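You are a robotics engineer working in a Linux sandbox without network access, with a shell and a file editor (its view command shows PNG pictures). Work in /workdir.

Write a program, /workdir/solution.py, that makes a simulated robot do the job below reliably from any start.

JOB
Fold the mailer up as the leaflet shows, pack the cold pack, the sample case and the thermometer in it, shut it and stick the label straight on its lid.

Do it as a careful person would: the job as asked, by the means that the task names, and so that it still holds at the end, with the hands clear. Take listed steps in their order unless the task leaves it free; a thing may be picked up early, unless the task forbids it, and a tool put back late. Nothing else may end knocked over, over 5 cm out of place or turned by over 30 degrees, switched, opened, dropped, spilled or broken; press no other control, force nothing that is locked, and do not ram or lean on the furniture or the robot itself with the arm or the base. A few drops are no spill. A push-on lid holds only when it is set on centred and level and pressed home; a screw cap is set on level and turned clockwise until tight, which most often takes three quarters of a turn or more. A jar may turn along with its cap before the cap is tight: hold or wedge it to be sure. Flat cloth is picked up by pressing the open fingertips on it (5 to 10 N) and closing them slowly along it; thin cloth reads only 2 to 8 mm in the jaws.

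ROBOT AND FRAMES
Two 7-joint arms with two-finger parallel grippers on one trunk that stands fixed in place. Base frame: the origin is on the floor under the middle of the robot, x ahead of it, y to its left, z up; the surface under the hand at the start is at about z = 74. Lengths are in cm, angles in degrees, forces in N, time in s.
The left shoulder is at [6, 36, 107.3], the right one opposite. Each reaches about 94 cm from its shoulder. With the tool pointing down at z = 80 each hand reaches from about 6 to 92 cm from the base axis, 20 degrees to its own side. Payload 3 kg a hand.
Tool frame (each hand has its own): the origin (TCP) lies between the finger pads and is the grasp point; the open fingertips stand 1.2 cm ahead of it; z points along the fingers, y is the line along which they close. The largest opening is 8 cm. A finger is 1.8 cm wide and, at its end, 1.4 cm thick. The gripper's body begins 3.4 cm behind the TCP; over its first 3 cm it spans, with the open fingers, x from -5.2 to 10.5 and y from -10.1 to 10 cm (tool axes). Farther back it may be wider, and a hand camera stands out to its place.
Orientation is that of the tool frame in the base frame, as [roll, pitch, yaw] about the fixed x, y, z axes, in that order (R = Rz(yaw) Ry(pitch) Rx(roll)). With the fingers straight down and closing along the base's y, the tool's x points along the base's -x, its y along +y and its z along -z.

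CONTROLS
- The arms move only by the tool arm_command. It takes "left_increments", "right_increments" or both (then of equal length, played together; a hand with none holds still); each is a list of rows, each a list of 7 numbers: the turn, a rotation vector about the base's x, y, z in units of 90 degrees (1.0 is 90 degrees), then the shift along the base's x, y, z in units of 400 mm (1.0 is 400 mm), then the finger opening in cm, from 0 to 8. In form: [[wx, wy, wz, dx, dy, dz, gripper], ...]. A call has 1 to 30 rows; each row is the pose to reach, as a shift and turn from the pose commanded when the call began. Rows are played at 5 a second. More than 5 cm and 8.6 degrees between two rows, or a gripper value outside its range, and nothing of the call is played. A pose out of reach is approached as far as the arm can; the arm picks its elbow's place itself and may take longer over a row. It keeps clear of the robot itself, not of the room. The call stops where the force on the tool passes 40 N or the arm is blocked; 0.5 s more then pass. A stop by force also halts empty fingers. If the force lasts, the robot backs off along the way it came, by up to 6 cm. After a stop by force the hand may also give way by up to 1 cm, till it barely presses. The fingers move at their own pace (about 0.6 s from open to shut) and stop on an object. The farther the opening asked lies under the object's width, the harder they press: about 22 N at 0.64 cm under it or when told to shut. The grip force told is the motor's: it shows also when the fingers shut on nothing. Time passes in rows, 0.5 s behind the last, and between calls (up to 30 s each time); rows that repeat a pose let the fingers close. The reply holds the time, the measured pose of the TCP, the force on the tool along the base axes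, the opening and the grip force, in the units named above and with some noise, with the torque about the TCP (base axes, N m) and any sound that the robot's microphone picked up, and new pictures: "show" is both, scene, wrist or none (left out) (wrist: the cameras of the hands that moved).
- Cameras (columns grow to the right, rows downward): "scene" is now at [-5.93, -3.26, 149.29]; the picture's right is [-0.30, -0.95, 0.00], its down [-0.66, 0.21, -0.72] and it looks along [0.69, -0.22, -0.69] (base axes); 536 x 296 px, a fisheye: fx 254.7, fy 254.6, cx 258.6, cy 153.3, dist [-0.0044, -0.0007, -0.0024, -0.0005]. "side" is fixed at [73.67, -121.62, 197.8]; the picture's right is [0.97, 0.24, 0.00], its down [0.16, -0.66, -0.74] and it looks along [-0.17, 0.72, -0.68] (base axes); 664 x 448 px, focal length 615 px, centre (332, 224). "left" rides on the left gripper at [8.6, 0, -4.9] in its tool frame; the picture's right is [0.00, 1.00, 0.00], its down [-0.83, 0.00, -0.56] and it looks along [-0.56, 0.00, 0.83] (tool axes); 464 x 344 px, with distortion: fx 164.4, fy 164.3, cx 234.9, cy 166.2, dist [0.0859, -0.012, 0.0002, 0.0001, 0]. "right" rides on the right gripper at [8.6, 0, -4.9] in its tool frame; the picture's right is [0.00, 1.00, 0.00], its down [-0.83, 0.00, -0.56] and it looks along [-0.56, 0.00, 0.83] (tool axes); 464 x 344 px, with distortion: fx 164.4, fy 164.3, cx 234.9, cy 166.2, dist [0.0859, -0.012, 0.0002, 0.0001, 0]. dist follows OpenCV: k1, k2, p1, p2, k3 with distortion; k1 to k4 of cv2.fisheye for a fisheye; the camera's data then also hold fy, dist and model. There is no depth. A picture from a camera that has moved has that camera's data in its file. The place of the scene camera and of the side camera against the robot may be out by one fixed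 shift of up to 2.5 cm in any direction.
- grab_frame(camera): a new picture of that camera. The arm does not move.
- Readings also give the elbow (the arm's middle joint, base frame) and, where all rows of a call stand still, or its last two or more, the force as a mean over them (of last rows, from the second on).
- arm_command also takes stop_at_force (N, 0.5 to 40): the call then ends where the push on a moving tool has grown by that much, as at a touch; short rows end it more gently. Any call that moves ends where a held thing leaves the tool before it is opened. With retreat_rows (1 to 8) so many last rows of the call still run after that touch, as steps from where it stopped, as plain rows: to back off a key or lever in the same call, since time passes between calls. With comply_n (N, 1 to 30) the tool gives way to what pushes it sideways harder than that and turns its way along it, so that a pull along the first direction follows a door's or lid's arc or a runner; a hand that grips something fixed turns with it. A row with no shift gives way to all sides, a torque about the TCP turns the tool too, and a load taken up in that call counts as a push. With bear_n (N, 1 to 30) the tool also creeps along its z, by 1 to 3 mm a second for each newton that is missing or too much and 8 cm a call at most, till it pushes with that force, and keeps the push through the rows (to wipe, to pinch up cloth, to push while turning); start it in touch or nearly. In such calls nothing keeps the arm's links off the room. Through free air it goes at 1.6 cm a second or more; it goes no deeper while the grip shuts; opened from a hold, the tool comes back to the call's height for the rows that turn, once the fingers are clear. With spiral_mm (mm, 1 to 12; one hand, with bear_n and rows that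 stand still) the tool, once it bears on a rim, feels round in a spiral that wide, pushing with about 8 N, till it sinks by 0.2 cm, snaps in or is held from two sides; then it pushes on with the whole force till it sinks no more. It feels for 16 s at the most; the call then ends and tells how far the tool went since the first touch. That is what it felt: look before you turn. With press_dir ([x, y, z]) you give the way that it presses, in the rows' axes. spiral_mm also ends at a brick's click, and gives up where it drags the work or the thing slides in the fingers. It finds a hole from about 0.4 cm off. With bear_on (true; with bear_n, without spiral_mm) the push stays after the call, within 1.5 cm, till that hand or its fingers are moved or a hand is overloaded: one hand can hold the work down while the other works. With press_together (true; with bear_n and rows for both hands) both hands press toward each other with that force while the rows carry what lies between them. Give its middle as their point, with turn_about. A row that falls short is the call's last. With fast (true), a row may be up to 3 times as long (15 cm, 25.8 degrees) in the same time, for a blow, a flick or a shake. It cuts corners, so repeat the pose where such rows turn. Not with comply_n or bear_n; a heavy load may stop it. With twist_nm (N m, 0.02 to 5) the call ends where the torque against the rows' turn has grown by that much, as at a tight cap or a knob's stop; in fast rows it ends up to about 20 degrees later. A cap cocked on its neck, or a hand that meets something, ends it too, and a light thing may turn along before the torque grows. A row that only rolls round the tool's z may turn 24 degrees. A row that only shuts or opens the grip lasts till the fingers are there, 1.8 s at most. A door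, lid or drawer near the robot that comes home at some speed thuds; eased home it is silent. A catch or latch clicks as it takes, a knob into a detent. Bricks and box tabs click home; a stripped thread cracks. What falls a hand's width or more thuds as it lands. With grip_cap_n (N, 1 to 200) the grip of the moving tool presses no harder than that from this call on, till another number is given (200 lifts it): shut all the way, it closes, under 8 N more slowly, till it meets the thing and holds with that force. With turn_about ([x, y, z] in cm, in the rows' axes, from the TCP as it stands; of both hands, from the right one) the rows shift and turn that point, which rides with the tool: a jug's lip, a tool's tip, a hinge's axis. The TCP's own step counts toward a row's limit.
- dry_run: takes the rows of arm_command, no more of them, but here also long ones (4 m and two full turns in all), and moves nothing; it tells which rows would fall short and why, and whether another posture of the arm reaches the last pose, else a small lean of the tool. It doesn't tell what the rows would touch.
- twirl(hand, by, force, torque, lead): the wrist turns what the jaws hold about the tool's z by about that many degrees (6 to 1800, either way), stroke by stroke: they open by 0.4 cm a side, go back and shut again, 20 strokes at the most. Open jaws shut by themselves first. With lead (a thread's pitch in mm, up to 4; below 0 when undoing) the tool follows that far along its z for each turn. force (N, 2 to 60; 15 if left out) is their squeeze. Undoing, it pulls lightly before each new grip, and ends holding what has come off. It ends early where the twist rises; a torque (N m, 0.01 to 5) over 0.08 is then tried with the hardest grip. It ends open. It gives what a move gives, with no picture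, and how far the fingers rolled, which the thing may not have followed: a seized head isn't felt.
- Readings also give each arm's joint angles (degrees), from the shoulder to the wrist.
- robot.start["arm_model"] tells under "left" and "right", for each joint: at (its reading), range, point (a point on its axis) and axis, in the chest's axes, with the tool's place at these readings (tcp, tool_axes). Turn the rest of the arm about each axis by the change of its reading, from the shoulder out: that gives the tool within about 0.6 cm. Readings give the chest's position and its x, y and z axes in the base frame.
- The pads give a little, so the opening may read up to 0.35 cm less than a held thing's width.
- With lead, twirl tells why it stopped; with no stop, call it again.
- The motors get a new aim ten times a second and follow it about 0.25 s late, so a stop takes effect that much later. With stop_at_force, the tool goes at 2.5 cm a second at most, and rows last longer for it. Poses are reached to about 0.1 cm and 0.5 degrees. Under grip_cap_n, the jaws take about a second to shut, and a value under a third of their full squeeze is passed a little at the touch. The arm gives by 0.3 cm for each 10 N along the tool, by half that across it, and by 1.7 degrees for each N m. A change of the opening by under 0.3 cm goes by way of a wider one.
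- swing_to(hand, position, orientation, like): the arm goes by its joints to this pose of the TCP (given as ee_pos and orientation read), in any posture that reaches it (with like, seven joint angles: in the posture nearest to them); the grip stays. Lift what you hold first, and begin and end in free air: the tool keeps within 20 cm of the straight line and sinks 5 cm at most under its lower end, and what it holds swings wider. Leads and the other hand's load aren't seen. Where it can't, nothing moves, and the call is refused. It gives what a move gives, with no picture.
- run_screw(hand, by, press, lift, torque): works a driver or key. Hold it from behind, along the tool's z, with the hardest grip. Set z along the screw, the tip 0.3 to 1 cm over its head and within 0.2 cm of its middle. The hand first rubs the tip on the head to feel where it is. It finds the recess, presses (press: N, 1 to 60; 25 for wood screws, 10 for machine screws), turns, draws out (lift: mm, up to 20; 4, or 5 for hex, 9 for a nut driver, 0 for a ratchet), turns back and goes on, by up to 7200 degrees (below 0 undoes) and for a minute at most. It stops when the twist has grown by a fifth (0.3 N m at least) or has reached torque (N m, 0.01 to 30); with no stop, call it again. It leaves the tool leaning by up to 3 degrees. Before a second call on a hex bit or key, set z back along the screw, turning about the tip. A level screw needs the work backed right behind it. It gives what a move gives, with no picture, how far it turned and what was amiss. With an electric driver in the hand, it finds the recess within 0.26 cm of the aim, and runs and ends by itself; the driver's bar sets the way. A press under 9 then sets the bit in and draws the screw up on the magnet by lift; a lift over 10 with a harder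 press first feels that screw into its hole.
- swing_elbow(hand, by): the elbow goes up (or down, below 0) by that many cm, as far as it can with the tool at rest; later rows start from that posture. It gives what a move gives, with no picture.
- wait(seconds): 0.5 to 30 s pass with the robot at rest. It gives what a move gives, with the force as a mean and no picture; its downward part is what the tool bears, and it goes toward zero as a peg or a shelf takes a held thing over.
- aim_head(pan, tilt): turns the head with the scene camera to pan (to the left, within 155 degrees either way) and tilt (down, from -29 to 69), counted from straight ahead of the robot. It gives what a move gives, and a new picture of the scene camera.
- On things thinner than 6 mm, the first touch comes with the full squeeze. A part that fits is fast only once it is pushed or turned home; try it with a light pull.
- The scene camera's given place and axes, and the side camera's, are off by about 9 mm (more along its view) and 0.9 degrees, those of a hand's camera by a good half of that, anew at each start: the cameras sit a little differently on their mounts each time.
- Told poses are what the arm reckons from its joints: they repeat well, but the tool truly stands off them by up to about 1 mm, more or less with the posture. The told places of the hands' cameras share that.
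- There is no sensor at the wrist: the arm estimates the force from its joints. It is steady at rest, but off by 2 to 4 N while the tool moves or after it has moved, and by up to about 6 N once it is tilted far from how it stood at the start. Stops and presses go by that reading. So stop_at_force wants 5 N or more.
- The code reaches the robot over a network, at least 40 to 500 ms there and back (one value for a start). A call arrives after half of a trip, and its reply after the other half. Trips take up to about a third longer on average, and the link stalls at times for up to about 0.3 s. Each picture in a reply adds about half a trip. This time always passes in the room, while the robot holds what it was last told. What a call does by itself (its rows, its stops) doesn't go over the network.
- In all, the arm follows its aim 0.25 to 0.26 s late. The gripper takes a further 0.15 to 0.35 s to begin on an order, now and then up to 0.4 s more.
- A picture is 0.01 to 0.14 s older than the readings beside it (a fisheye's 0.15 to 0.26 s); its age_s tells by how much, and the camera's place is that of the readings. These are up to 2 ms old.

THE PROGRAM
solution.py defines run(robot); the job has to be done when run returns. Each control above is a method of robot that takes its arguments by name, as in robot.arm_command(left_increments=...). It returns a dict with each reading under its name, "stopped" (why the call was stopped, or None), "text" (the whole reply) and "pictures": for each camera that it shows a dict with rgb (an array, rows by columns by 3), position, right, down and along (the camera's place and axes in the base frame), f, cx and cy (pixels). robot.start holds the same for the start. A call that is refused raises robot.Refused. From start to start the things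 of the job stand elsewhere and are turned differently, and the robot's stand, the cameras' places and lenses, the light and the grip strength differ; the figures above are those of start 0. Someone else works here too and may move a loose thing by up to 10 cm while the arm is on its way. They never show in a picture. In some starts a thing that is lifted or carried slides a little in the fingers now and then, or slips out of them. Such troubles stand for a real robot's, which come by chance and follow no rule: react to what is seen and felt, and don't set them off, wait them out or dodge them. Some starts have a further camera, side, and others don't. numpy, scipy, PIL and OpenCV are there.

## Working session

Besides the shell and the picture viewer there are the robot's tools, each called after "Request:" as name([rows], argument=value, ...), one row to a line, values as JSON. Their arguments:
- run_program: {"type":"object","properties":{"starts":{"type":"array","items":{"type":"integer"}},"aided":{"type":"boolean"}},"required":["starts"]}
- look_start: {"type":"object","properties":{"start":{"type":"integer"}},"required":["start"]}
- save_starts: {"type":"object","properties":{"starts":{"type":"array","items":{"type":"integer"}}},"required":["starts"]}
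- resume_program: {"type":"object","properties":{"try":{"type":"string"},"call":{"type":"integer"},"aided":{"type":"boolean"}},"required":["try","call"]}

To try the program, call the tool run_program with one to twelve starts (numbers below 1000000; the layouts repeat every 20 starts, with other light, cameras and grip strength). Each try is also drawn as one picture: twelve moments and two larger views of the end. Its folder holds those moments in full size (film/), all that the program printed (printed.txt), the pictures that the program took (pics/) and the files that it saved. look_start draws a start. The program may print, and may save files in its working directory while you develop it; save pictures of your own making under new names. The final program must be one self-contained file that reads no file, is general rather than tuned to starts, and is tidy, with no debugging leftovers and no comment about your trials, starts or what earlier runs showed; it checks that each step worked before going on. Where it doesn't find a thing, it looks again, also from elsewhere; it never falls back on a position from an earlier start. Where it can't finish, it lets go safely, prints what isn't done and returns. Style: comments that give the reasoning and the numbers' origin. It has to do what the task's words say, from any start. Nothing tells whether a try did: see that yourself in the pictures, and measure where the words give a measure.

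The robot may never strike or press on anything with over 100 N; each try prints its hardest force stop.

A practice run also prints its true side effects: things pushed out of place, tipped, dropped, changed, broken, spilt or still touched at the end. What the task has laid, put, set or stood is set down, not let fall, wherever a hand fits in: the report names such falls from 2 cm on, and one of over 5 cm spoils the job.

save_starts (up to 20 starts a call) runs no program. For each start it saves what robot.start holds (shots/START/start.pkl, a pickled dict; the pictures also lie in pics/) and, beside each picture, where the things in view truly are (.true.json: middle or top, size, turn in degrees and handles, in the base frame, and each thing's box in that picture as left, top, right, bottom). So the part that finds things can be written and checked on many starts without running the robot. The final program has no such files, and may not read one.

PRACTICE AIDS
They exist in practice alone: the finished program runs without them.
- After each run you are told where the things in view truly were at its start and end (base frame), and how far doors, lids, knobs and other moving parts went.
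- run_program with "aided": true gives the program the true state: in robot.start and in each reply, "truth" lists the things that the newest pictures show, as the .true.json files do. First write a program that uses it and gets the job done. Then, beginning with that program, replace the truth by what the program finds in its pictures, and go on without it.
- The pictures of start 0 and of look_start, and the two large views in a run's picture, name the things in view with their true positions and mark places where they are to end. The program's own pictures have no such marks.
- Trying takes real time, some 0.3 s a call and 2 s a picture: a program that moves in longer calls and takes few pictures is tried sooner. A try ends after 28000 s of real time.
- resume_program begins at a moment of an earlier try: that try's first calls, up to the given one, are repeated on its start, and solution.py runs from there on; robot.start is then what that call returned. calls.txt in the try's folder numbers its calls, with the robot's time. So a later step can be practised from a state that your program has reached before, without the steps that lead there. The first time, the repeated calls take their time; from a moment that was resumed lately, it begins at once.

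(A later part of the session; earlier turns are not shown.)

```bash
cd /workdir; wc src/p*.py; cat src/p0_geo.py src/p3_rig.py
```

```text
  115   510  3557 src/p0_geo.py
   81   542  3645 src/p1_model.py
  197  1211  9954 src/p2_vision.py
  323  1906 16008 src/p3_rig.py
  238  1612 12770 src/p4_scene.py
  120  1109  6611 src/p5_poses.py
  346  2072 17674 src/p6_fold.py
  364  2021 18391 src/p7_pack.py
   62   231  2571 src/p8_run.py
 1846 11214 91181 total
"""Fold a roll-end mailer, pack it, shut it and label it, with two arms and their hand cameras.

Lengths are in cm, angles in degrees, forces in N. Most poses are written in the mailer's own
frame: u to its right, v to its back (the lid's side), z up from the table, with the origin under
the middle of its floor. Azimuths in that frame: 0 right, 90 back, 180 left, -90 front.
"""
import itertools
from collections import namedtuple
from contextlib import suppress

import cv2
import numpy as np
from scipy.optimize import least_squares
from scipy.spatial.transform import Rotation

# ------------------------------------------------------------------------------------ geometry

HANDS = ('left', 'right')
OTHER = {'left': 'right', 'right': 'left'}
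SIGN = {'left': -1, 'right': 1}   # the sign of u on that hand's side
TABLE_Z = 74.0                    # from the task's text
TIP = 1.2                         # the fingertips stand this far ahead of the TCP
FINGER = 1.4                      # a fingertip's thickness
HALF_WIDTH = 0.875                # half of its width
X, Y, Z = np.eye(3)

Pose = namedtuple('Pose', 'tip R grip')   # the point between the fingertips, tool axes, opening


class Failed(Exception):
    """A step did not work. It may be tried again after a fresh look."""


class OutOfReach(Failed):
    """The arm did not get to a pose from the posture that it was in."""


def sind(a):
    return np.sin(np.radians(a))


def cosd(a):
    return np.cos(np.radians(a))


def unit(a):
    return np.array([cosd(a), sind(a)])


def wrap(a, period=360):
    return (a + period / 2) % period - period / 2


def rot(axis, angle):
    x, y, z = axis
    k = np.array([[0, -z, y], [z, 0, -x], [-y, x, 0]])
    return np.eye(3) + sind(angle) * k + (1 - cosd(angle)) * k @ k


def turn_between(a, b):
    """The rotation vector (degrees) that takes axes a to axes b."""
    return Rotation.from_matrix(b @ a.T).as_rotvec(degrees=True)


def axes(camera, toward=0.0, lean=0.0):
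    """Tool axes: fingers down, camera at one azimuth, the hand leaning toward another."""
    return rot([-sind(toward), cosd(toward), 0], lean) @ rot(Z, camera) @ np.diag([1., -1, -1])


def mirrored(hand, camera, toward=0.0, lean=0.0):
    """axes() as written for the right hand, mirrored for the left one."""
    if hand == 'left':
        camera, toward = 180 - camera, 180 - toward
    return axes(camera, toward, lean)


def raised(pose, by):
    return pose._replace(tip=pose.tip + by * Z)


def low_corner(R):
    """How far the lowest corner of the shut fingertips lies under their middle."""
    return HALF_WIDTH * abs(R[2, 0]) + FINGER * abs(R[2, 1])


class Frame:
    """A thing's own frame, given in the robot's base frame."""

    def __init__(self, x, y, yaw, z=TABLE_Z):
        self.origin = np.array([x, y, z], float)
        self.yaw = float(yaw)
        self.R = rot(Z, yaw)

    def place(self):
        return np.array([*self.origin[:2], self.yaw])

    def point(self, p):
        return self.origin + np.asarray(p, float) @ self.R.T

    def local(self, p):
        return (np.asarray(p, float) - self.origin) @ self.R

    def pose(self, tip, R, grip=0.0):
        return Pose(self.point(tip), self.R @ R, grip)

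    def hinged(self, v, angle, z=0.0):
        """This frame turned about the line along u through (v, z); above 0 its back goes up."""
        frame = Frame(0, 0, self.yaw)
        frame.R = self.R @ rot(X, angle)
        frame.origin = self.point([0, v, z]) - frame.R @ [0, v, z]
        return frame


BASE = Frame(0, 0, 0)


# ---------------------------------------------------------------------------------------- arms

EASY, HARD = 12, 80   # marks on the scale of Arm.strain


def twist(joints):
    """A mild preference for an upright elbow and an unrolled forearm."""
    return 0.2 * abs(joints[2]) + 0.05 * abs(joints[4])


def cut_up(ways, step=4.0, turn=8.0):
    """Cuts the hands' ways into rows of at most `step` cm and `turn` degrees, kept in time."""
    count = max(map(len, ways.values()))
    ways = {hand: way + way[-1:] * (count - len(way)) for hand, way in ways.items()}
    rows = []
    for i in range(count - 1):
        legs = {h: (way[i], way[i + 1], turn_between(way[i].R, way[i + 1].R)) for h, way in ways.items()}
        parts = int(np.ceil(max(max(np.linalg.norm(b.tip - a.tip) / step, np.linalg.norm(w) / turn, 1)
                                for a, b, w in legs.values())))
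        for k in np.arange(1, parts + 1) / parts:
            rows.append({h: Pose(a.tip + k * (b.tip - a.tip),
                                 Rotation.from_rotvec(k * w, degrees=True).as_matrix() @ a.R, b.grip)
                         for h, (a, b, w) in legs.items()})
    return rows


class Arm:
    """One arm's kinematics, to foresee where the robot is going to put its joints and its elbow."""

    def __init__(self, hand, start):
        self.hand, self.model = hand, start['arm_model'][hand]
        self.chest = np.array(start['chest position'])
        self.shoulder = self.chest + self.model['point'][0]
        self.low, self.high = np.transpose(self.model['range'])

    def forward(self, joints):
        """The fingertips' place, the tool axes, a point on each joint, and the Jacobian."""
        model, R, shift, points, pivots = self.model, np.eye(3), self.chest, [], []
        for point, axis, angle in zip(np.array(model['point']), model['axis'], joints - model['at']):
            points.append(R @ point + shift)
            pivots.append(R @ axis)
            R = R @ rot(axis, angle)
            shift = points[-1] - R @ point
        R, tcp = R @ np.transpose(model['tool_axes']), R @ model['tcp'] + shift
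        tip = tcp + TIP * R[:, 2]
        return tip, R, np.array(points), np.c_[np.radians(np.cross(pivots, tip - points)), pivots].T

    def line(self, joints):
        """Points along the arm, from its elbow to the back of its hand."""
        tip, R, points, _ = self.forward(joints)
        return np.array([*np.linspace(points[3], points[4], 4), points[6], tip - 18 * R[:, 2]])

    def solve(self, joints, pose):
        """Joint angles for a pose, or None. Like the robot, it changes them as little as it can."""
        for _ in range(40):
            tip, R, _, jacobian = self.forward(joints)
            error = np.r_[pose.tip - tip, turn_between(R, pose.R)]
            if abs(error).max() < 0.05:
                return joints
            change = np.linalg.pinv(jacobian) @ error
            joints = joints + change / max(1, abs(change).max() / 15)
        return None

    def elbow_ways(self, joints, pose, count):
        """The two chains of postures, 10 degrees apart, that leave the hand where it is."""
        def free(joints):
            return np.linalg.svd(self.forward(joints)[3])[2][-1]
        for way in (free(joints), -free(joints)):
            chain = [joints]
            while len(chain) <= count and chain[-1] is not None:
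                along = free(chain[-1])
                way = along * np.sign(along @ way)
                chain.append(self.solve(chain[-1] + 10 * way, pose))
            yield chain[:-1]

    def postures(self, pose):
        """Joint angles for a pose, all round the elbow's circle; some are past the joints' ends."""
        middle = (self.low + self.high) / 2
        for forearm, wrist in ((0, 55), (150, -10)):   # close to the shoulder, the wrist has to flip over
            joints = self.solve(np.array([20, 10, 0, 125, forearm, wrist, -45.]), pose)
            if joints is not None:
                for chain in self.elbow_ways(joints, pose, 25):
                    yield from wrap(np.array(chain) - middle) + middle

    def strain(self, joints, other):
        """How awkward a posture is, beside the other arm's line. From HARD on it is not to be had."""
        line, play = self.line(joints), np.minimum(joints - self.low, self.high - joints)
        # The room's wall stands 17.5 cm left of the left shoulder, and an elbow bulges by 11.
        return (2 * np.maximum(0, 14 - play).sum() + 30 * np.maximum(0, 2 - play).sum()
                + 20 * max(0, line[0, 1] - abs(self.shoulder[1]) - 2) + 0.4 * max(0, 20 - abs(line[0, 1])) ** 2
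                + 4 * max(0, 18 - np.linalg.norm(line[:, None] - other, axis=-1).min()))

    def forecast(self, joints, poses, other):
        """The worst strain on a way. Near a singular posture the joints race, which counts too."""
        worst = 0
        for pose in poses:
            before, joints = joints, self.solve(joints, pose)
            if joints is None:
                return np.inf
            worst = max(worst, self.strain(joints, other) + max(0, abs(joints - before).max() - 15))
        return worst


class Rig:
    """Moves the hands to absolute poses; the robot itself only takes steps from its last aim."""

    def __init__(self, robot):
        self.robot = robot
        self.reading = robot.start
        self.arms = {hand: Arm(hand, robot.start) for hand in HANDS}
        self.mount = {hand: np.zeros(6) for hand in HANDS}   # each camera's error, once measured
        self.cast = {hand: np.zeros(3) for hand in HANDS}    # the table top's tints in each camera
        self.aim = {hand: self.pose(hand) for hand in HANDS}
        self.clicks = 0

    def pose(self, hand):
        R = Rotation.from_euler('xyz', self.reading[hand + '_orientation'], degrees=True).as_matrix()
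        return Pose(self.reading[hand + '_ee_pos'] + TIP * R[:, 2], R, self.opening(hand))

    def opening(self, hand):
        return self.reading[hand + '_opening']

    def force(self, hand):
        return np.array(self.reading[hand + '_contact_force'])

    def joints(self, hand):
        return np.array(self.reading[hand + '_joint angles'])

    def line(self, hand):
        return self.arms[hand].line(self.joints(hand))

    def shape(self):
        """Blocks round both hands and forearms, which hide things from the cameras."""
        blocks, ball = [], 7.5 * np.r_[np.eye(3), -np.eye(3)]
        for hand in HANDS:
            pose, line = self.pose(hand), self.line(hand)
            blocks += [pose.tip + block @ pose.R.T for block in hand_shape(pose.grip)]
            blocks += [np.r_[a + ball, b + ball] for a, b in zip(line, line[1:])]
        return blocks

    def posture(self, hand, pose, *then):
        """The easiest joint angles for a pose and a way on from there (or None), and their strain."""
        arm, other = self.arms[hand], self.line(OTHER[hand])
        way = [row[hand] for row in cut_up({hand: [pose, *then]})]
        best = None, np.inf
        for joints in sorted(arm.postures(pose), key=twist):
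            if twist(joints) + arm.strain(joints, other) < min(best[1], 2 * HARD):
                strain = twist(joints) + arm.forecast(joints, [pose] + way, other)
                best = min(best, (joints, strain), key=lambda option: option[1])
        return best

    def sync(self, hand):
        self.aim[hand] = self.pose(hand)._replace(grip=self.aim[hand].grip)

    def play(self, rows, **options):
        """One call of the robot. Returns why it stopped, if it did."""
        for hand in rows[0]:
            start = self.aim[hand]
            options[hand + '_increments'] = [
                [*turn_between(start.R, p.R) / 90,
                 *(p.tip - start.tip - TIP * (p.R - start.R)[:, 2]) / 40, float(np.clip(p.grip, 0, 8))]
                for p in (row[hand] for row in rows)]
        self.reading = self.robot.arm_command(**options)
        self.aim.update(rows[-1])
        self.clicks += self.reading['text'].count('click')
        if self.reading['stopped']:
            for hand in HANDS:   # a stop makes both arms aim where they stand
                self.sync(hand)
        return self.reading['stopped']

    def plan_elbow(self, hand, poses):
        """The strain of a way, and the postures to go through first, if that eases it."""
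        arm, joints, other = self.arms[hand], self.joints(hand), self.line(OTHER[hand])
        poses = poses[::-1 - len(poses) // 25][::-1]
        plans = [(arm.forecast(joints, poses, other), [])]
        if plans[0][0] > EASY:
            here = Pose(*arm.forward(joints)[:2], 0)
            for chain in arm.elbow_ways(joints, here, 18):
                for end in range(2, len(chain), 2):
                    if arm.strain(chain[end], other) > max(HARD / 2, arm.strain(joints, other)):
                        break
                    plans.append((arm.forecast(chain[end], poses, other), chain[1:end + 1]))
        return min(plans, key=lambda plan: plan[0] + 0.5 * len(plan[1]) + 6 * bool(plan[1]))

    def set_elbow(self, hand, poses):
        """Swings the elbow, with the hand at rest, to where it had best begin a way."""
        strain, postures = self.plan_elbow(hand, poses)
        if strain > 1.5 * HARD:
            raise OutOfReach('the arm cannot go that way')
        for joints in postures:
            self.go_by_joints(hand, self.aim[hand], joints)

    def together(self, ways, step=4.0, turn=8.0, rest=0):
        """Moves hands through lists of poses, then lets them rest for some rows."""
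        rows = cut_up({hand: [self.aim[hand], *way] for hand, way in ways.items()}, step, turn)
        for hand in ways:
            self.set_elbow(hand, [row[hand] for row in rows])
        rows += rows[-1:] * rest
        aims, restarts = dict(self.aim), 0
        while rows:
            call = rows[:30]
            stopped = self.play(call)
            # Card that turns between the fingers reads as a lost load, and card that slips under
            # a resting hand as a knock. Go on from there, and give that hand its push back.
            harmless = stopped and ('left the tool' in stopped or
                                    any(f'({hand} hand)' in stopped for hand in HANDS if hand not in ways))
            if harmless and restarts < 4:
                restarts += 1
                rows = [{**aims, **row} for row in rows[np.argmin([self.distance(row) for row in call]):]]
                continue
            if stopped:
                raise Failed('the arm stopped: ' + stopped)
            if 'out of reach' in self.reading['text']:
                short = self.distance(call[-1])
                for hand in ways:
                    if f'{hand} hand out of reach' in self.reading['text']:
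                        self.sync(hand)
                if short > 1:
                    raise OutOfReach('a pose is out of reach')
            rows = rows[30:]

    def distance(self, row):
        """How far the hands are from a row; 5 degrees count as 1 cm."""
        return max(np.linalg.norm(p.tip - self.pose(h).tip)
                   + np.linalg.norm(turn_between(p.R, self.pose(h).R)) / 5 for h, p in row.items())

    def move(self, hand, *poses, **pace):
        self.together({hand: list(poses)}, **pace)

    def shift(self, hand, by, **pace):
        self.move(hand, self.aim[hand]._replace(tip=self.aim[hand].tip + by), **pace)

    def travel(self, hand, pose):
        """Goes through free air: straight if that is easy, or if there is no room to swing."""
        low = min(self.aim[hand].tip[2], pose.tip[2]) < TABLE_Z + 11   # a swing may dip 5 cm
        way = [row[hand] for row in cut_up({hand: [self.aim[hand], pose]})]
        if not low and self.arms[hand].forecast(self.joints(hand), way, self.line(OTHER[hand])) > 2 * EASY:
            self.swing(hand, pose)
        self.move(hand, pose)

    def rise(self, hand, height):
        for stop in (min(12, height), height):
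            aim = self.aim[hand]
            if aim.tip[2] < TABLE_Z + stop - 0.1:
                self.travel(hand, aim._replace(tip=np.r_[aim.tip[:2], TABLE_Z + stop]))

    def draw_back(self, hand, by):
        self.shift(hand, -by * self.aim[hand].R[:, 2])

    def grip(self, hand, opening):
        self.move(hand, self.aim[hand]._replace(grip=opening), rest=3)
        return self.opening(hand)

    def touch(self, hand, depth, force=5):
        """Lowers the hand till it feels a force; returns the fingertips' height, or None."""
        down = raised(self.aim[hand], -depth)
        rows = cut_up({hand: [self.aim[hand], down]}, 0.08)   # a stop comes 0.25 s late: 1 mm at this pace
        for i in range(0, len(rows), 30):
            if self.play(rows[i:i + 30], stop_at_force=force):
                return self.pose(hand).tip[2] - TABLE_Z
        return None

    def trim(self, hand, pose):
        """Moves to a pose and takes out the millimetre by which the arm may miss it."""
        self.move(hand, pose, step=0.15)
        for _ in range(2):
            error = pose.tip - self.pose(hand).tip
            if abs(error[2]) > 0.025 or np.linalg.norm(error) > 0.07:
                self.shift(hand, error, step=0.15)

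    def press(self, hand, pose, force):
        """Sets the fingers down on card that lies about 0.4 cm under a pose, and pushes on it."""
        self.move(hand, raised(pose, 6), pose)
        free = self.force(hand)
        if self.touch(hand, 1.5) is None:
            raise Failed('the fingers met nothing')
        for share in (0.5, 0.9, 1):   # arm and card give 0.45 cm for 10 N; any side push is let out
            self.shift(hand, 0.045 * (self.force(hand) - free - share * force * Z), step=0.15)

    def swing(self, hand, pose, *then):
        """Goes through free air by the joints, into the easiest posture for what is to follow."""
        joints, strain = self.posture(hand, pose, *then)
        if strain > 1.5 * HARD:
            raise OutOfReach('a pose is out of reach')
        self.go_by_joints(hand, pose, joints)

    def go_by_joints(self, hand, pose, joints):
        self.reading = self.robot.swing_to(
            hand=hand, position=(pose.tip - TIP * pose.R[:, 2]).tolist(), like=joints.tolist(),
            orientation=Rotation.from_matrix(pose.R).as_euler('xyz', degrees=True).tolist())
        self.aim[hand] = pose._replace(grip=self.aim[hand].grip)
        if self.reading['stopped']:
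            self.sync(hand)
            raise Failed('the arm stopped: ' + self.reading['stopped'])

    def home(self, hand):
        """Parks a hand on its own side, above the raised lid's height, with its elbow up."""
        aim, side = self.aim[hand], -SIGN[hand]
        self.travel(hand, aim._replace(tip=BASE.point([50, side * min(side * aim.tip[1] + 8, 31), 28])))
        self.swing(hand, BASE.pose([47, 31 * side, 28], axes(180), aim.grip))

    def look(self, hand):
        self.reading = {**self.reading, **self.robot.grab_frame(camera=hand)}
        return View(self.reading['pictures'][hand], hand, self)

    def look_at(self, hand, target, azimuth, pitch, distance):
        """Takes a picture of a point. The camera looks straight down at a pitch of 34 degrees."""
        R = axes(azimuth, azimuth + 180, pitch)
        camera = target - distance * R @ CAMERA_ALONG
        tip = camera - R @ (CAMERA_AT - TIP * Z)
        # With the wrist under 38 cm from the shoulder, the elbow would swing back toward the wall.
        ahead, aside, _ = tip - 22 * R[:, 2] - self.arms[hand].shoulder
        tip[0] += max(0, np.sqrt(max(0, 38 ** 2 - aside ** 2)) - ahead)
        pose = Pose(tip, R, 8)   # open fingers hide least
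        if np.linalg.norm(turn_between(self.aim[hand].R, R)) > 75 or abs(self.joints(hand)[2]) > 15:
            self.swing(hand, pose)
        if self.distance({hand: pose}) > 1:
            self.travel(hand, pose)
        if self.opening(hand) < 7.5:
            self.grip(hand, 8)
        return self.look(hand)
```

```bash
cd /workdir; cat src/p1_model.py src/p5_poses.py src/p6_fold.py
```

```text
# ---------------------------------------------------------------------- the things and their sizes
# All sizes were measured in hand-camera pictures of the things.

CARD = 0.3          # the card's thickness; creases turn about its middle
HALF_DEPTH = 6.4    # from the middle of the floor to the front and back creases
LID = 12.45         # from the lid's hinge to the tuck's crease
TUCK = 5.85
LID_TOP = 6.5       # the shut lid's height
ITEMS = {'cold pack': (5.0, 9.0, 1.8), 'sample case': (5.2, 10.0, 2.0), 'thermometer': (3.2, 7.0, 1.6)}
LABEL = (7.0, 9.5, 0.02)
LABEL_Z = TABLE_Z + 7.5   # the top of the feeder


def rect(u0, u1, v0, v1):
    return np.array([(u0, v0), (u1, v0), (u1, v1), (u0, v1)], float)


FLOOR = rect(-10.3, 10.3, -HALF_DEPTH, HALF_DEPTH)
FEEDER = rect(-6, 6, -2.3, 9.5)   # in the label's frame; the label's front end hangs over it


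def blank_panels():
    """name: (parent, a point of the crease, its axis, outline in the flat blank)."""
    ear = np.array([(10, 6.65), (16, 6.65), (16, 10.9), (13.6, 12.2), (10, 12.5)])
    wing = np.array([(9.17, 13), (10.6, 13.4), (12.4, 14.9), (13.9, 17), (14.65, 19.1), (14.55, 22.65),
                     (9.17, 24.6)])
    inner = np.array([(17.3, -6.1), (23.5, -5.8), (23.5, 5.8), (17.3, 6.1)])
    tuck = np.array([(-8.8, 25.15), (8.8, 25.15), (8.6, 29.7), (7.2, 30.9), (-7.2, 30.9), (-8.6, 29.7)])
    panels = {'floor': (None, 0 * X, X, FLOOR),
              'front': ('floor', -6.4 * Y, -X, rect(-10, 10, -12.65, -6.4)),
              'back': ('floor', 6.4 * Y, X, rect(-10, 10, 6.4, 12.7)),
              'lid': ('back', 12.7 * Y, X, rect(-9.17, 9.17, 12.7, 25.15)),
              'tuck': ('lid', 25.15 * Y, X, tuck)}
    for side, s in SIGN.items():
        for name, parent, u, outline in (
                ('front ear', 'front', 10, ear * [1, -1]), ('back ear', 'back', 10, ear),
                ('outer', 'floor', 10.3, rect(10.3, 16.63, -6.4, 6.4)),
                ('top', side + ' outer', 16.63, rect(16.63, 17.3, -6.1, 6.1)),
                ('inner', side + ' top', 17.3, inner), ('wing', 'lid', 9.17, wing)):
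            panels[f'{side} {name}'] = (parent, s * u * X, -s * Y, outline * [s, 1])
    return panels


PANELS = blank_panels()


def slab(outline, height):
    return np.array([(u, v, z) for z in (0, height) for u, v in outline])


SLABS = {name: slab(panel[3], CARD) for name, panel in PANELS.items()}


def mailer_shape(folds):
    """The corners of each panel, for creases folded by these angles."""
    placed = {None: (np.eye(3), np.zeros(3))}
    for name, (parent, point, axis, _) in PANELS.items():
        R, shift = placed[parent]
        turned = R @ rot(axis, folds[name]) if folds.get(name) else R
        placed[name] = turned, shift + (R - turned) @ (point + Z * CARD / 2)
    return [SLABS[name] @ placed[name][0].T + placed[name][1] for name in PANELS]


def block_shape(size):
    return [slab(rect(-size[0] / 2, size[0] / 2, -size[1] / 2, size[1] / 2), size[2])]


def hand_shape(opening):
    """Fingers, body and camera as blocks in tool axes, from the fingertips (task text)."""
    def block(x0, x1, y0, y1, near, far):
        return slab(rect(x0, x1, y0, y1), near - far) - near * Z
    half = opening / 2
    blocks = [block(-2, 2, -10.1, 10.1, 4.6, 7), block(-5.2, 3.2, -10.3, 10.3, 7, 14),
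              block(3, 11.3, -2.1, 2.1, 6.9, 11.6)]
    for s in (-1, 1):
        blocks += [block(-0.9, 0.9, s * half, s * (half + 1.5), 0, 2),
                   np.r_[block(-0.9, 0.9, s * half, s * (half + 1.5), 1, 2),
                         block(-1.1, 1.1, s * half, s * (half + 2.7), 3.6, 4.8)]]
    return blocks



# ------------------------------------------------------------------ where the hands meet the card
# Fingertips and card grip each other too well to slide, so each pose follows one spot of a panel
# round its crease. The hands' turns and leans keep their wide bodies off the lid and each other.

def front_pose(box, side, angle, grip=0, height=3.55):
    """Pinching the front wall near one end, where it leaves room for the other hand."""
    return box.pose([7 * SIGN[side], -HALF_DEPTH - height * cosd(angle), CARD / 2 + height * sind(angle)],
                    rot(X, 90 - angle) @ mirrored(side, 0, 0, 8), grip)


def side_pose(box, hand, grip=0, back=0):
    """Pinching a locked side wall, ahead of where the lid's wing comes down."""
    R = axes(-90, -90, 10)
    return box.pose([9.97 * SIGN[hand], -3.6, 4.4] - back * R[:, 2], R, grip)


# (wall, is it upright): the opening, then rows of the ear's angle and the hand's axes there.
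# Opened wide, one finger pushes while the hand's body stays away from the lid.
EAR_HANDS = {
    ('front', False): (0, [(0, -20, -27, 27), (40, -20, -17, 24), (90, -20, 0, 16), (130, -20, 0, 12)]),
    ('back', False): (8, [(0, -47, -33, 30), (40, -66, -32, 27), (90, -100, -22, 22), (130, -102, -50, 13),
                          (170, -102, -70, 15)]),
    ('front', True): (8, [(40, -70, -10, 14), (90, -75, 0, 12), (130, -85, 20, 10), (170, -85, 50, 12)]),
    ('back', True): (8, [(40, -56, -38, 24), (90, -68, -50, 26), (130, -80, -68, 25), (170, -102, -78, 24)])}


def ear_pose(box, hand, wall, slope, angle, gap=0, out=0, up=0):
    """A finger behind an ear, 4.6 cm from its crease, on a wall that stands at this slope."""
    s, end, upright = SIGN[hand], 1 if wall == 'back' else -1, slope > 80
    grip, table = EAR_HANDS[wall, upright]
    angles, *columns = zip(*table)
    R = mirrored(hand, *(np.interp(angle, angles, column) for column in columns))
    height = 3.55
    if wall == 'back' and not upright:   # that wall leans far back, and gives way to the push
        slope -= np.interp(angle, [110, 170], [0, 9])
        height = np.interp(angle, [0, 40, 90], [4.7, 3.9, 3.5])
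    inward = np.array([0, -end * sind(slope), cosd(slope)])
    normal, along = inward * cosd(angle) - s * X * sind(angle), s * X * cosd(angle) + inward * sind(angle)
    half = FINGER / 2 if grip else FINGER
    stand_off = (slab(rect(-HALF_WIDTH, HALF_WIDTH, -half, half), -1.7) @ R.T @ normal).max()
    crease = [(10 + out) * s, end * (HALF_DEPTH + height * cosd(slope)), CARD / 2 + up + height * sind(slope)]
    finger = crease + 4.6 * along - (stand_off + CARD / 2 + gap) * normal
    return box.pose(finger - s * (grip / 2 + FINGER - half) * R[:, 1], R, grip)


def both_ears_pose(box, hand, slope, up=0):
    """A fingertip on the cut corner of each of two ears that are folded in by 68 degrees."""
    inward, height = 4.75 * sind(68), 5.25
    return box.pose([SIGN[hand] * (10 + 4.75 * cosd(68)), height * cosd(slope) + inward * (1 - sind(slope)),
                     CARD / 2 + height * sind(slope) + inward * cosd(slope) + up],
                    mirrored(hand, -14, 0, 30), 1.2)


def flap_point(outer, inner, along):
    """(u, z) on the outside of a side's inner wall, with its two walls at these slopes."""
    crease = [10.3, CARD / 2] + 6.33 * unit(outer) + 0.67 * unit((outer + inner) / 2)
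    return crease + along * unit(inner) + CARD / 2 * unit(inner - 90)


def scoop_pose(box, hand, outer, inner, out=0, up=0, v=-4.5, overlap=1.7):
    """The end of a side flap lying on the pad of the lower finger of a leaning, open hand."""
    lean = 35
    u, z = flap_point(outer, inner, 6.3) - overlap * unit(max(inner, 90 - lean)) - 4 * unit(-lean)
    return box.pose([(u + out) * SIGN[hand], v, z + up], mirrored(hand, -90, 0, lean), 8)


def roll_pose(box, hand, outer, inner, lean, along, out=0, up=0):
    """One finger rolls the inner wall over; from half way on the other one backs the outer wall."""
    over = flap_point(outer, inner, along - FINGER)
    grip = 4 if inner < 160 else (10.45 - over[0]) / cosd(lean)
    if inner < 90 - lean:      # the flap's end lies on the finger's back
        pad = flap_point(outer, inner, 6.2) - (6.2 - along) * unit(90 - lean) + FINGER * unit(-lean)
    elif inner < 180 - lean:   # the tip's outer edge pushes
        pad = flap_point(outer, inner, along) + FINGER * unit(-lean)
    else:                      # its inner edge pushes
        pad = over
    u, z = pad + grip / 2 * unit(-lean)
    return box.pose([(u + out) * SIGN[hand], 0, z + up], mirrored(hand, -90, 0, lean), grip)


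# The slopes of the outer and inner wall, the hand's lean and the fingertip's place on the wall.
ROLL = [(45, 65, 30, 4.8), (55, 90, 35, 4.4), (75, 120, 35, 4.4), (88, 145, 35, 4.4), (90, 165, 35, 4.4),
        (90, 180, 35, 4.4), (90, 200, 28, 4.4), (90, 215, 12, 5), (90, 225, 4, 5.5), (90, 238, 0, 5.7)]


def lid_edge_pose(box, hand, u, v, grip):
    """A nearly level hand astride the side of the open lid; v counts from the lid's plane."""
    return box.hinged(HALF_DEPTH, -2).pose([u * SIGN[hand], HALF_DEPTH + v, 13.25],
                                           mirrored(hand, 180, 0, 76), grip)


def wing_pose(box, hand, angle, gap=0, out=0):
    """The front finger pushes a wing round; past 90 degrees the other one backs the lid."""
    lever = 4.5 if angle <= 90 else 3.1
    u, v = [9.37, 0] + lever * unit(-angle) + CARD / 2 * unit(90 - angle)
    pad = v + gap + FINGER * (angle <= 90) - np.interp(angle, [0, 15, 90], [0, 1.1, 0])
    grip = 4 if angle <= 90 else 0.5 - pad
    return lid_edge_pose(box, hand, u + out, pad + grip / 2, grip)


def tuck_point(lid, tuck, along, off=0):
    """(v, z) on the tuck, with the lid open by one angle and the tuck folded by the other."""
    return [6.62, 6.45] + LID * unit(180 - lid) + along * unit(180 - lid + tuck) + off * unit(90 - lid + tuck)


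def tuck_pinch_pose(box, lid, tuck, grip=0, along=1.7):
    return box.pose([5, *tuck_point(lid, tuck, along)], rot(X, 90 - lid + tuck) @ axes(0), grip)


def tuck_push_pose(box, lid, tuck, gap=0):
    """The back of the left hand's finger on the tuck: first on its edge, then on its face."""
    slope = lid - tuck
    forward, outward = np.interp(slope, [-80, -20], [14, 0]), np.interp(slope, [-45, -10], [20, 0])
    if slope > 0:
        v, z = tuck_point(lid, tuck, TUCK, CARD / 2) + [0.45, gap]
    else:
        v, z = tuck_point(lid, tuck, 4, CARD / 2 + gap) - FINGER * unit(forward)
    return box.pose([0, v, z + HALF_WIDTH * sind(outward)], rot(X, forward) @ axes(180, 180, outward))


# ------------------------------------------------------------------------------------- folding
# Measured on the card: a crease bent to some angle springs back to 0.58 * (angle - 14), so each
# panel is bent well past where it has to stay. The mailer weighs 2 N and a crease takes about
# 5 N, so one hand always holds the mailer while the other one folds.

FRONT_PEAK = 122   # bent farther, the pinching hand's body would meet the floor


class Folder(Scene):
    """Turns the flat blank into an open box."""

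    def __init__(self, rig):
        super().__init__(rig)
        self.holder = None   # the hand that pinches the mailer

    def watch(self, hand, *unsure):
        """Looks at the mailer from above that hand's side; if that is no good, from elsewhere."""
        s, held = SIGN[hand], self.box
        for azimuth, pitch, distance in ((115, -15, 36), (100, -5, 42), (140, -5, 42)):
            view = self.rig.look_at(hand, self.box.point([0, 2, 4]) - 3 * s * Y, -s * azimuth, pitch, distance)
            if self.see_box(view, *unsure):
                break
        else:
            raise Failed('the mailer is not clearly in sight')
        if self.holder:   # a pinch places it more exactly than a picture does
            if apart(held, self.box) > 1.2:
                raise Failed('the mailer has slipped in the fingers')
            self.box = held

    def check(self, hand, **least):
        """Makes sure that creases have kept at least these angles."""
        least = {name.replace('_', ' '): angle for name, angle in least.items()}
        self.watch(hand, *least)
        for name, angle in least.items():
            if self.folds[name] < angle:
                raise Failed(f'the {name} panel stands at {self.folds[name]:.0f} degrees only')

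    def approach(self, hand, hover):
        """Brings a hand to hover(box); the other camera checks that the mailer is still there."""
        self.watch(OTHER[hand])
        for _ in range(3):
            box = self.box
            self.rig.travel(hand, hover(box))
            self.watch(OTHER[hand])
            if apart(box, self.box) < 1.5:
                return self.box
        raise Failed('the mailer does not lie still')

    def pinch(self, hand, pose, thickness):
        self.rig.grip(hand, 0)
        self.rig.move(hand, pose, step=0.3)
        if abs(self.rig.opening(hand) - thickness) > 0.15:
            raise Failed(f'the fingers hold {self.rig.opening(hand)} cm, not the wall')
        self.let_go()
        self.holder = hand

    def take_front(self, hand, side=None):
        """Pinches the front wall, taking over from the other hand if that one holds it."""
        if self.holder == hand:
            return
        rig, side = self.rig, side or hand
        rig.swing(hand, front_pose(self.box, side, 80, 0, 17))
        if not self.holder:
            self.approach(hand, lambda box: front_pose(box, side, 75, 8, 10))
        if side != hand:   # this hand is going to lean over to the other one's side
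            rig.home(OTHER[hand])
        rest = self.folds['front']
        angle = rest if self.holder else np.clip(rest + 5, 68, 90)

        def at(*args):
            return front_pose(self.box, side, *args)
        slant = 2.7 * sind(angle - rest)   # 2.7 cm of the wall lie aslant in the jaws
        astride = Pose(at(rest).tip - slant / 2 * self.box.R[:, 1], at(angle).R, 4 + slant)
        rig.move(hand, astride._replace(tip=astride.tip - 5 * astride.R[:, 2]), astride)
        rig.grip(hand, max(slant, 1))
        if rest < 58 and self.folds['back'] < 30:
            # A wall that leans so far is caught too high up. It is creased till it rests at about
            # the jaws' own slope, and then they slide down it.
            rig.move(hand, at(angle, 0, 4.2), step=0.3, rest=2)
            rig.move(hand, *[at(a, 0, 4.2) for a in (85, 105, FRONT_PEAK, 105, 85, angle)], turn=4)
            rig.grip(hand, 0.9)
            rig.move(hand, at(angle, 0.9, 3.4), step=0.2)
        self.pinch(hand, at(angle), CARD)
        self.folds['front'] = angle

    def let_go(self):
        if self.holder:
            hand, self.holder = self.holder, None
            self.rig.grip(hand, 4)
            self.rig.draw_back(hand, 6)
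            self.rig.rise(hand, 16)

    def tilt_front(self, angle):
        self.rig.move(self.holder, front_pose(self.box, self.holder, angle, 0, 3.5), turn=4)
        self.folds['front'] = angle

    def carry(self, places):
        """Slides the pinched mailer along some places, with the pinched end just off the table."""
        if not places:
            return
        grasp = self.rig.aim[self.holder]
        tip, R = self.box.local(grasp.tip), self.box.R.T @ grasp.R
        frames = [self.box] + [Frame(*place) for place in places]
        self.rig.home(OTHER[self.holder])
        self.box = frames[-1]
        self.rig.move(self.holder, *[frame.pose(tip + 0.45 * Z, R) for frame in frames],
                      self.box.pose(tip, R), step=0.8, turn=2.5)

    def hold_for(self, hand, step):
        """Has a hand hold the mailer by its front wall where there is room for a step."""
        self.take_front(hand)
        self.carry(self.way(self.box.place(), step))
        self.watch(OTHER[hand])

    def drag_blank(self):
        """Draws the flat blank along under a fingertip till there is room before its front wall."""
        for _ in range(6):
            if self.crowding(self.box.place(), ROOM['front wall']) < 1:
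                return
            R = axes(180, -90, 15)
            box = self.approach('right', lambda box: Pose(box.point([0, 5, 5]), R, 0))
            stroke = 2 * (self.roomy(box.place(), ROOM['front wall'], 12) - box.place())   # half is slip
            stroke *= min(1, 8 / (np.linalg.norm(stroke) + 0.01))
            self.rig.press('right', Pose(box.point([0, 5, 1.1]) - stroke / 4, R, 0), 3)
            self.rig.shift('right', stroke, step=0.3)
            self.rig.rise('right', 12)
            self.box = Frame(*box.place() + stroke / 2)
            self.watch('left')
        raise Failed('there is no room before the front wall')

    def lift_front_wall(self):
        """The back of a finger, just clear of the table, pushes on the wall's edge and rubs it up."""
        rig = self.rig
        if self.folds['front'] > 28:
            return self.check('left', front=28)
        self.drag_blank()
        lifter = 'left' if self.box.R[1, 1] < -0.7 else 'right'
        side = 'right' if self.box.R[1, 0] * SIGN[lifter] < 0 else 'left'   # its camera points outward
        s, R = SIGN[side], rot(X, -3) @ mirrored(side, 0)   # the finger's pushing edge is its lowest
        rig.swing(lifter, self.box.pose([8 * s, -13, 16], R))
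        box = self.approach(lifter, lambda box: box.pose([2.4 * s, -14, 6], R))

        def finger(v, z):   # as it rises, it leans away from the other hand
            return box.pose([2.4 * s, v - FINGER, z], rot(Y, s * np.interp(z, [1, 5], [0, 6])) @ R)

        def stroke(first, last, z, push):
            """Rubs the wall up from one angle to another; tells whether the finger met it at all."""
            rig.trim(lifter, finger(-13.2, z))
            free = rig.force(lifter)
            for v in np.arange(-12.5, -10.6, 0.15):
                rig.move(lifter, finger(v, z), step=0.1)
                felt = (free - rig.force(lifter)) @ box.R[:, 1]
                if felt > push:
                    break
            if felt > 3.5:
                # The mailer creeps 1.5 mm under the first push, and the finger has to keep up.
                arc = [finger(v + 6.15 * (cosd(first) - cosd(a)) + np.interp(a, [0, 12], [0, 0.15]) * (first == 0),
                              z + 6.1 * (sind(a) - sind(first))) for a in np.linspace(first, last, 12)]
                rig.move(lifter, *arc[1:], step=0.3)
                rig.move(lifter, *arc[-2:1:-2])
            rig.move(lifter, finger(-13.4, z + 0.5))
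            return felt > 3.5
        # The edge is 3 mm high, so the table's height is felt: beside the wall, or else on the floor.
        on_table = finger(-13.2, 0).tip[0] > self.edge + 1
        if not on_table:
            rig.move(lifter, finger(-3.2, 6))
        rig.move(lifter, finger(-13.2, 0.6) if on_table else finger(-3.2, 0.9))
        ground = rig.touch(lifter, 1.2)
        if ground is None:
            raise Failed('the fingers did not meet the table')
        if not on_table:
            rig.move(lifter, finger(-3.2, 4), finger(-13.2, 4))
        rig.move(lifter, finger(-13.2, ground + 0.3))
        leaning = rot(X, -13) @ mirrored(side, 180, 180, 28)
        rig.swing(OTHER[lifter], box.pose([-12 * s, 3, 16], leaning))
        rig.press(OTHER[lifter], box.pose([-2.6 * s, 1.5, low_corner(leaning) + 0.7], leaning), 20)
        # At first the finger has only the edge's 3 mm to hold on to. A short stroke leaves the
        # wall at 12 degrees, so that the finger reaches under the edge for the long one.
        for _ in range(6):
            stroke(0, 40, ground + 0.02 - CARD * (not on_table), 8.5)
            if stroke(12, 88, 0.65, 6):
                break
        rig.rise(lifter, 10)
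        rig.rise(OTHER[lifter], 14)
        self.folds['front'] = 40
        rig.home(OTHER[lifter])
        self.check(OTHER[lifter], front=28)
        rig.home(lifter)

    def fold_back_wall(self):
        """With the lid held down, the floor is swung up and over by its front wall, and back."""
        rig = self.rig
        askew = facing(self.box.yaw) - WORK_PLACE[2]
        if abs(askew) > 40:   # the hand that the wall faces turns it, as far as its wrist allows
            hand = 'left' if askew < 0 else 'right'
            self.take_front(hand, OTHER[hand])
            self.carry([p for p in self.way(self.box.place(), 'back wall') if abs(p[2] - WORK_PLACE[2]) > 27])
            self.let_go()
            rig.home(hand)
            self.folds['front'] = 62
        self.hold_for('right', 'back wall')
        box, leaning = self.box, rot(X, -10) @ axes(180, 180, 25)
        rig.press('left', box.pose([-4, 18.5, low_corner(leaning) + 0.7], leaning), 11)

        def stand(*angles):
            rig.move('right', *[front_pose(box.hinged(HALF_DEPTH, -a, CARD / 2), 'right',
                                           np.interp(a, [0, 30, 80, 137], [75, 60, 10, -22]))
                                for a in np.linspace(*angles)])
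        stand(0, 102, 21)   # past upright, the floor's foot no longer slides away
        rig.move('left', box.pose([-5, 19.5, 4], leaning), box.pose([-27, 21, 15], axes(180, 180, 10)))
        stand(102, 138, 8)
        stand(138, 0, 26)
        for angle in (100, FRONT_PEAK, 100, 80):   # the front wall was bent back on the way: crease it again
            self.tilt_front(angle)
        rig.move('left', box.pose([-26, 0, 20], axes(180, 180, 10)))
        self.folds['back'] = 60
        self.check('left', back=48)

    def fold_ears(self, hand, peak_angle, upright=False):
        """Bends both ears of one side in; 130 degrees leave them at 68, and 170 at 88."""
        self.tilt_front(90 if upright else 70)
        caught = False
        for wall in ('front', 'back'):
            name, slope = f'{hand} {wall} ear', 88 if upright else min(self.folds[wall], 75)

            def at(*args):
                return ear_pose(self.box, hand, wall, slope, *args)
            if upright:
                way_in = [at(55, 0.5, 6, 9), at(55, 0.5, 4, 4), at(55, 0.5)]
            elif wall == 'back':   # from the side, under the leaning lid
                way_in = [at(0, 1, 7, 11), at(0, 1.3, 5, 5), at(0, 1.3, 2.5, 0.6), at(0, 1.3, 0, 0.4)]
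            else:
                way_in = [at(0, 1, 0, 11), at(0, 1)]
            self.rig.move(hand, *way_in)
            free = self.rig.force(hand)
            self.rig.move(hand, *map(at, np.linspace(55 * upright, peak_angle, 18)), step=1)
            caught |= np.linalg.norm((self.rig.force(hand) - free)[:2]) > 7   # an ear takes 2 N
            end = 75 if upright else 60
            self.rig.move(hand, *map(at, np.linspace(peak_angle - 10, end, 7)), at(end, 0, 3, 2), at(end, 0, 7, 8))
            self.folds[name] = 0.58 * (peak_angle - 14)
        self.rig.travel(hand, self.box.pose([24 * SIGN[hand], -2, 18], mirrored(hand, -40), 8))
        if caught:
            raise Failed('the hand has caught on the card')
        self.check(hand, **{f'{hand}_{wall}_ear': self.folds[name] - 12 for wall in ('front', 'back')})

    def scoop_flap(self, hand, front):
        """The holder tips the mailer back, a finger gets under the side flap and creases it up."""
        rig, box, holder = self.rig, self.box, self.holder

        def tipped(*angles):
            return [front_pose(box.hinged(HALF_DEPTH, -a), holder, front, 0, 3.6 if a else 3.5) for a in angles]

        def at(*args, **kwargs):
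            return scoop_pose(box, hand, *args, **kwargs)
        self.tilt_front(front)
        rig.move(hand, at(0, 0, 2.6, 14))
        rig.move(holder, *tipped(7, 14, 21))
        rig.move(hand, at(0, 0, 2.6, 6, -3.8), at(0, 0, 1, 3.3, -3.8), at(0, 0, -0.1, 3.3, -3.8), step=1.5)
        rig.together({holder: tipped(14, 7, 0), hand: [at(13, 17, v=-4.2), at(13, 20), at(13, 24)]}, step=0.7)
        rig.move(hand, *[at(*slopes, overlap=2.2) for slopes in
                         ((25, 45), (40, 65), (55, 85), (72, 108), (86, 125))], step=1)
        rig.move(hand, at(60, 90), at(45, 60), at(35, 40), at(35, 40, 3), at(35, 40, 3, 7))
        self.folds.update({f'{hand} outer': 35, f'{hand} top': 5})
        self.check(hand, **{f'{hand}_outer': 24})

    def roll_flap(self, hand):
        """Rolls the inner wall over the ears and pinches both walls till its tabs click home."""
        rig, box, s = self.rig, self.box, SIGN[hand]
        rig.move(hand, roll_pose(box, hand, 40, 45, 25, 4.8, 3, 7), roll_pose(box, hand, 40, 45, 25, 4.8, 2))
        rig.move(hand, *[roll_pose(box, hand, *stage) for stage in ROLL[:4]], step=0.6, turn=3)
        if not self.holder:   # pushed past upright, the end walls would get under the side's top
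            rig.shift(OTHER[hand], 0.45 * Z, step=0.15)
        rig.move(hand, *[roll_pose(box, hand, *stage) for stage in ROLL[4:]], step=0.6, turn=3)
        z = box.local(rig.pose(hand).tip)[2]
        both_tabs = rig.clicks + 2
        rig.move(hand, box.pose([9.3 * s, 0, z], axes(-90), 2.3), rest=3)
        if not self.holder:   # the ears are caught now
            rig.draw_back(OTHER[hand], 12)
        rig.move(hand, box.pose([9.5 * s, 0, z], axes(-90)), rest=3)

        def rock(*leans):
            for lean in leans:
                if rig.clicks < both_tabs:
                    rig.move(hand, box.pose([(10.45 - rig.opening(hand) / 2) * s, 0, z + 0.1],
                                            mirrored(hand, -90, 0, lean)), turn=1, rest=1)
        rock(4, 8, 4, 0)   # leaning outward, the jaws lift the tabs over the floor
        if rig.opening(hand) > 1.1:   # two walls and an ear are 0.9 cm
            rock(6, 12, 6, 0)
        rock(-3, -6)       # leaning inward, they start the tabs in their slots
        for height, grip in itertools.product((1.6, 1.45, 1.3, 1.2), (1.3, 0)):
            if rig.clicks < both_tabs:   # the hand's body meets the wall's top at 2.2 and presses them home
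                with suppress(Failed):   # a knock is no reason to let the wall spring open
                    rig.grip(hand, grip)
                    rig.move(hand, box.pose([9.95 * s, 0, height], axes(-90), grip), step=0.2, turn=2)
        rig.grip(hand, 3)
        rig.rise(hand, 12)
        if rig.clicks < both_tabs:
            self.folds.update({f'{hand} top': 46, f'{hand} inner': 60})
            raise Failed(f'the tabs of the {hand} wall have not clicked')
        self.folds.update({f'{hand} outer': 90, f'{hand} top': 83, f'{hand} inner': 97, 'back': 87,
                           'front': 86, f'{hand} front ear': 90, f'{hand} back ear': 90})

    def fold_left_ears(self):
        self.hold_for('right', 'left flap')
        self.fold_ears('left', 170)

    def raise_left_flap(self):
        self.hold_for('right', 'left flap')
        self.scoop_flap('left', 80)

    def bend_right_ears(self):
        """Only part of the way in, where a push on their corners stands both walls up."""
        self.hold_for('left', 'right ears')
        self.fold_ears('right', 130)

    def lock_left_side(self):
        """The flap only goes over the ears with both walls upright: the right hand keeps them so."""
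        self.hold_for('left', 'left roll')
        self.tilt_front(90)
        rig, box, slope = self.rig, self.box, self.folds['back']
        rig.move('right', *[both_ears_pose(box, 'right', slope, up) for up in (9, 0.8)], rest=2)
        rig.move('right', *[both_ears_pose(box, 'right', a, -0.1) for a in (slope, 70, 78, 84, 89)], step=0.25)
        rig.move('right', both_ears_pose(box, 'right', 90, -0.5), step=0.1)
        self.let_go()
        self.folds['back'] = 90
        self.check('left', back=80, front=78, left_outer=28)
        self.roll_flap('left')
        self.check('left', left_outer=80, back=78)

    def fold_right_ears(self):
        self.hold_for('left', 'right flap')
        self.fold_ears('right', 171, upright=True)

    def raise_right_flap(self):
        self.hold_for('left', 'right flap')
        self.scoop_flap('right', 90)

    def lock_right_side(self):
        self.hold_for('left', 'right flap')
        self.tilt_front(88)
        self.roll_flap('right')
        self.carry(self.way(self.box.place(), 'box'))
        self.let_go()
        self.check('right', right_outer=80)
```

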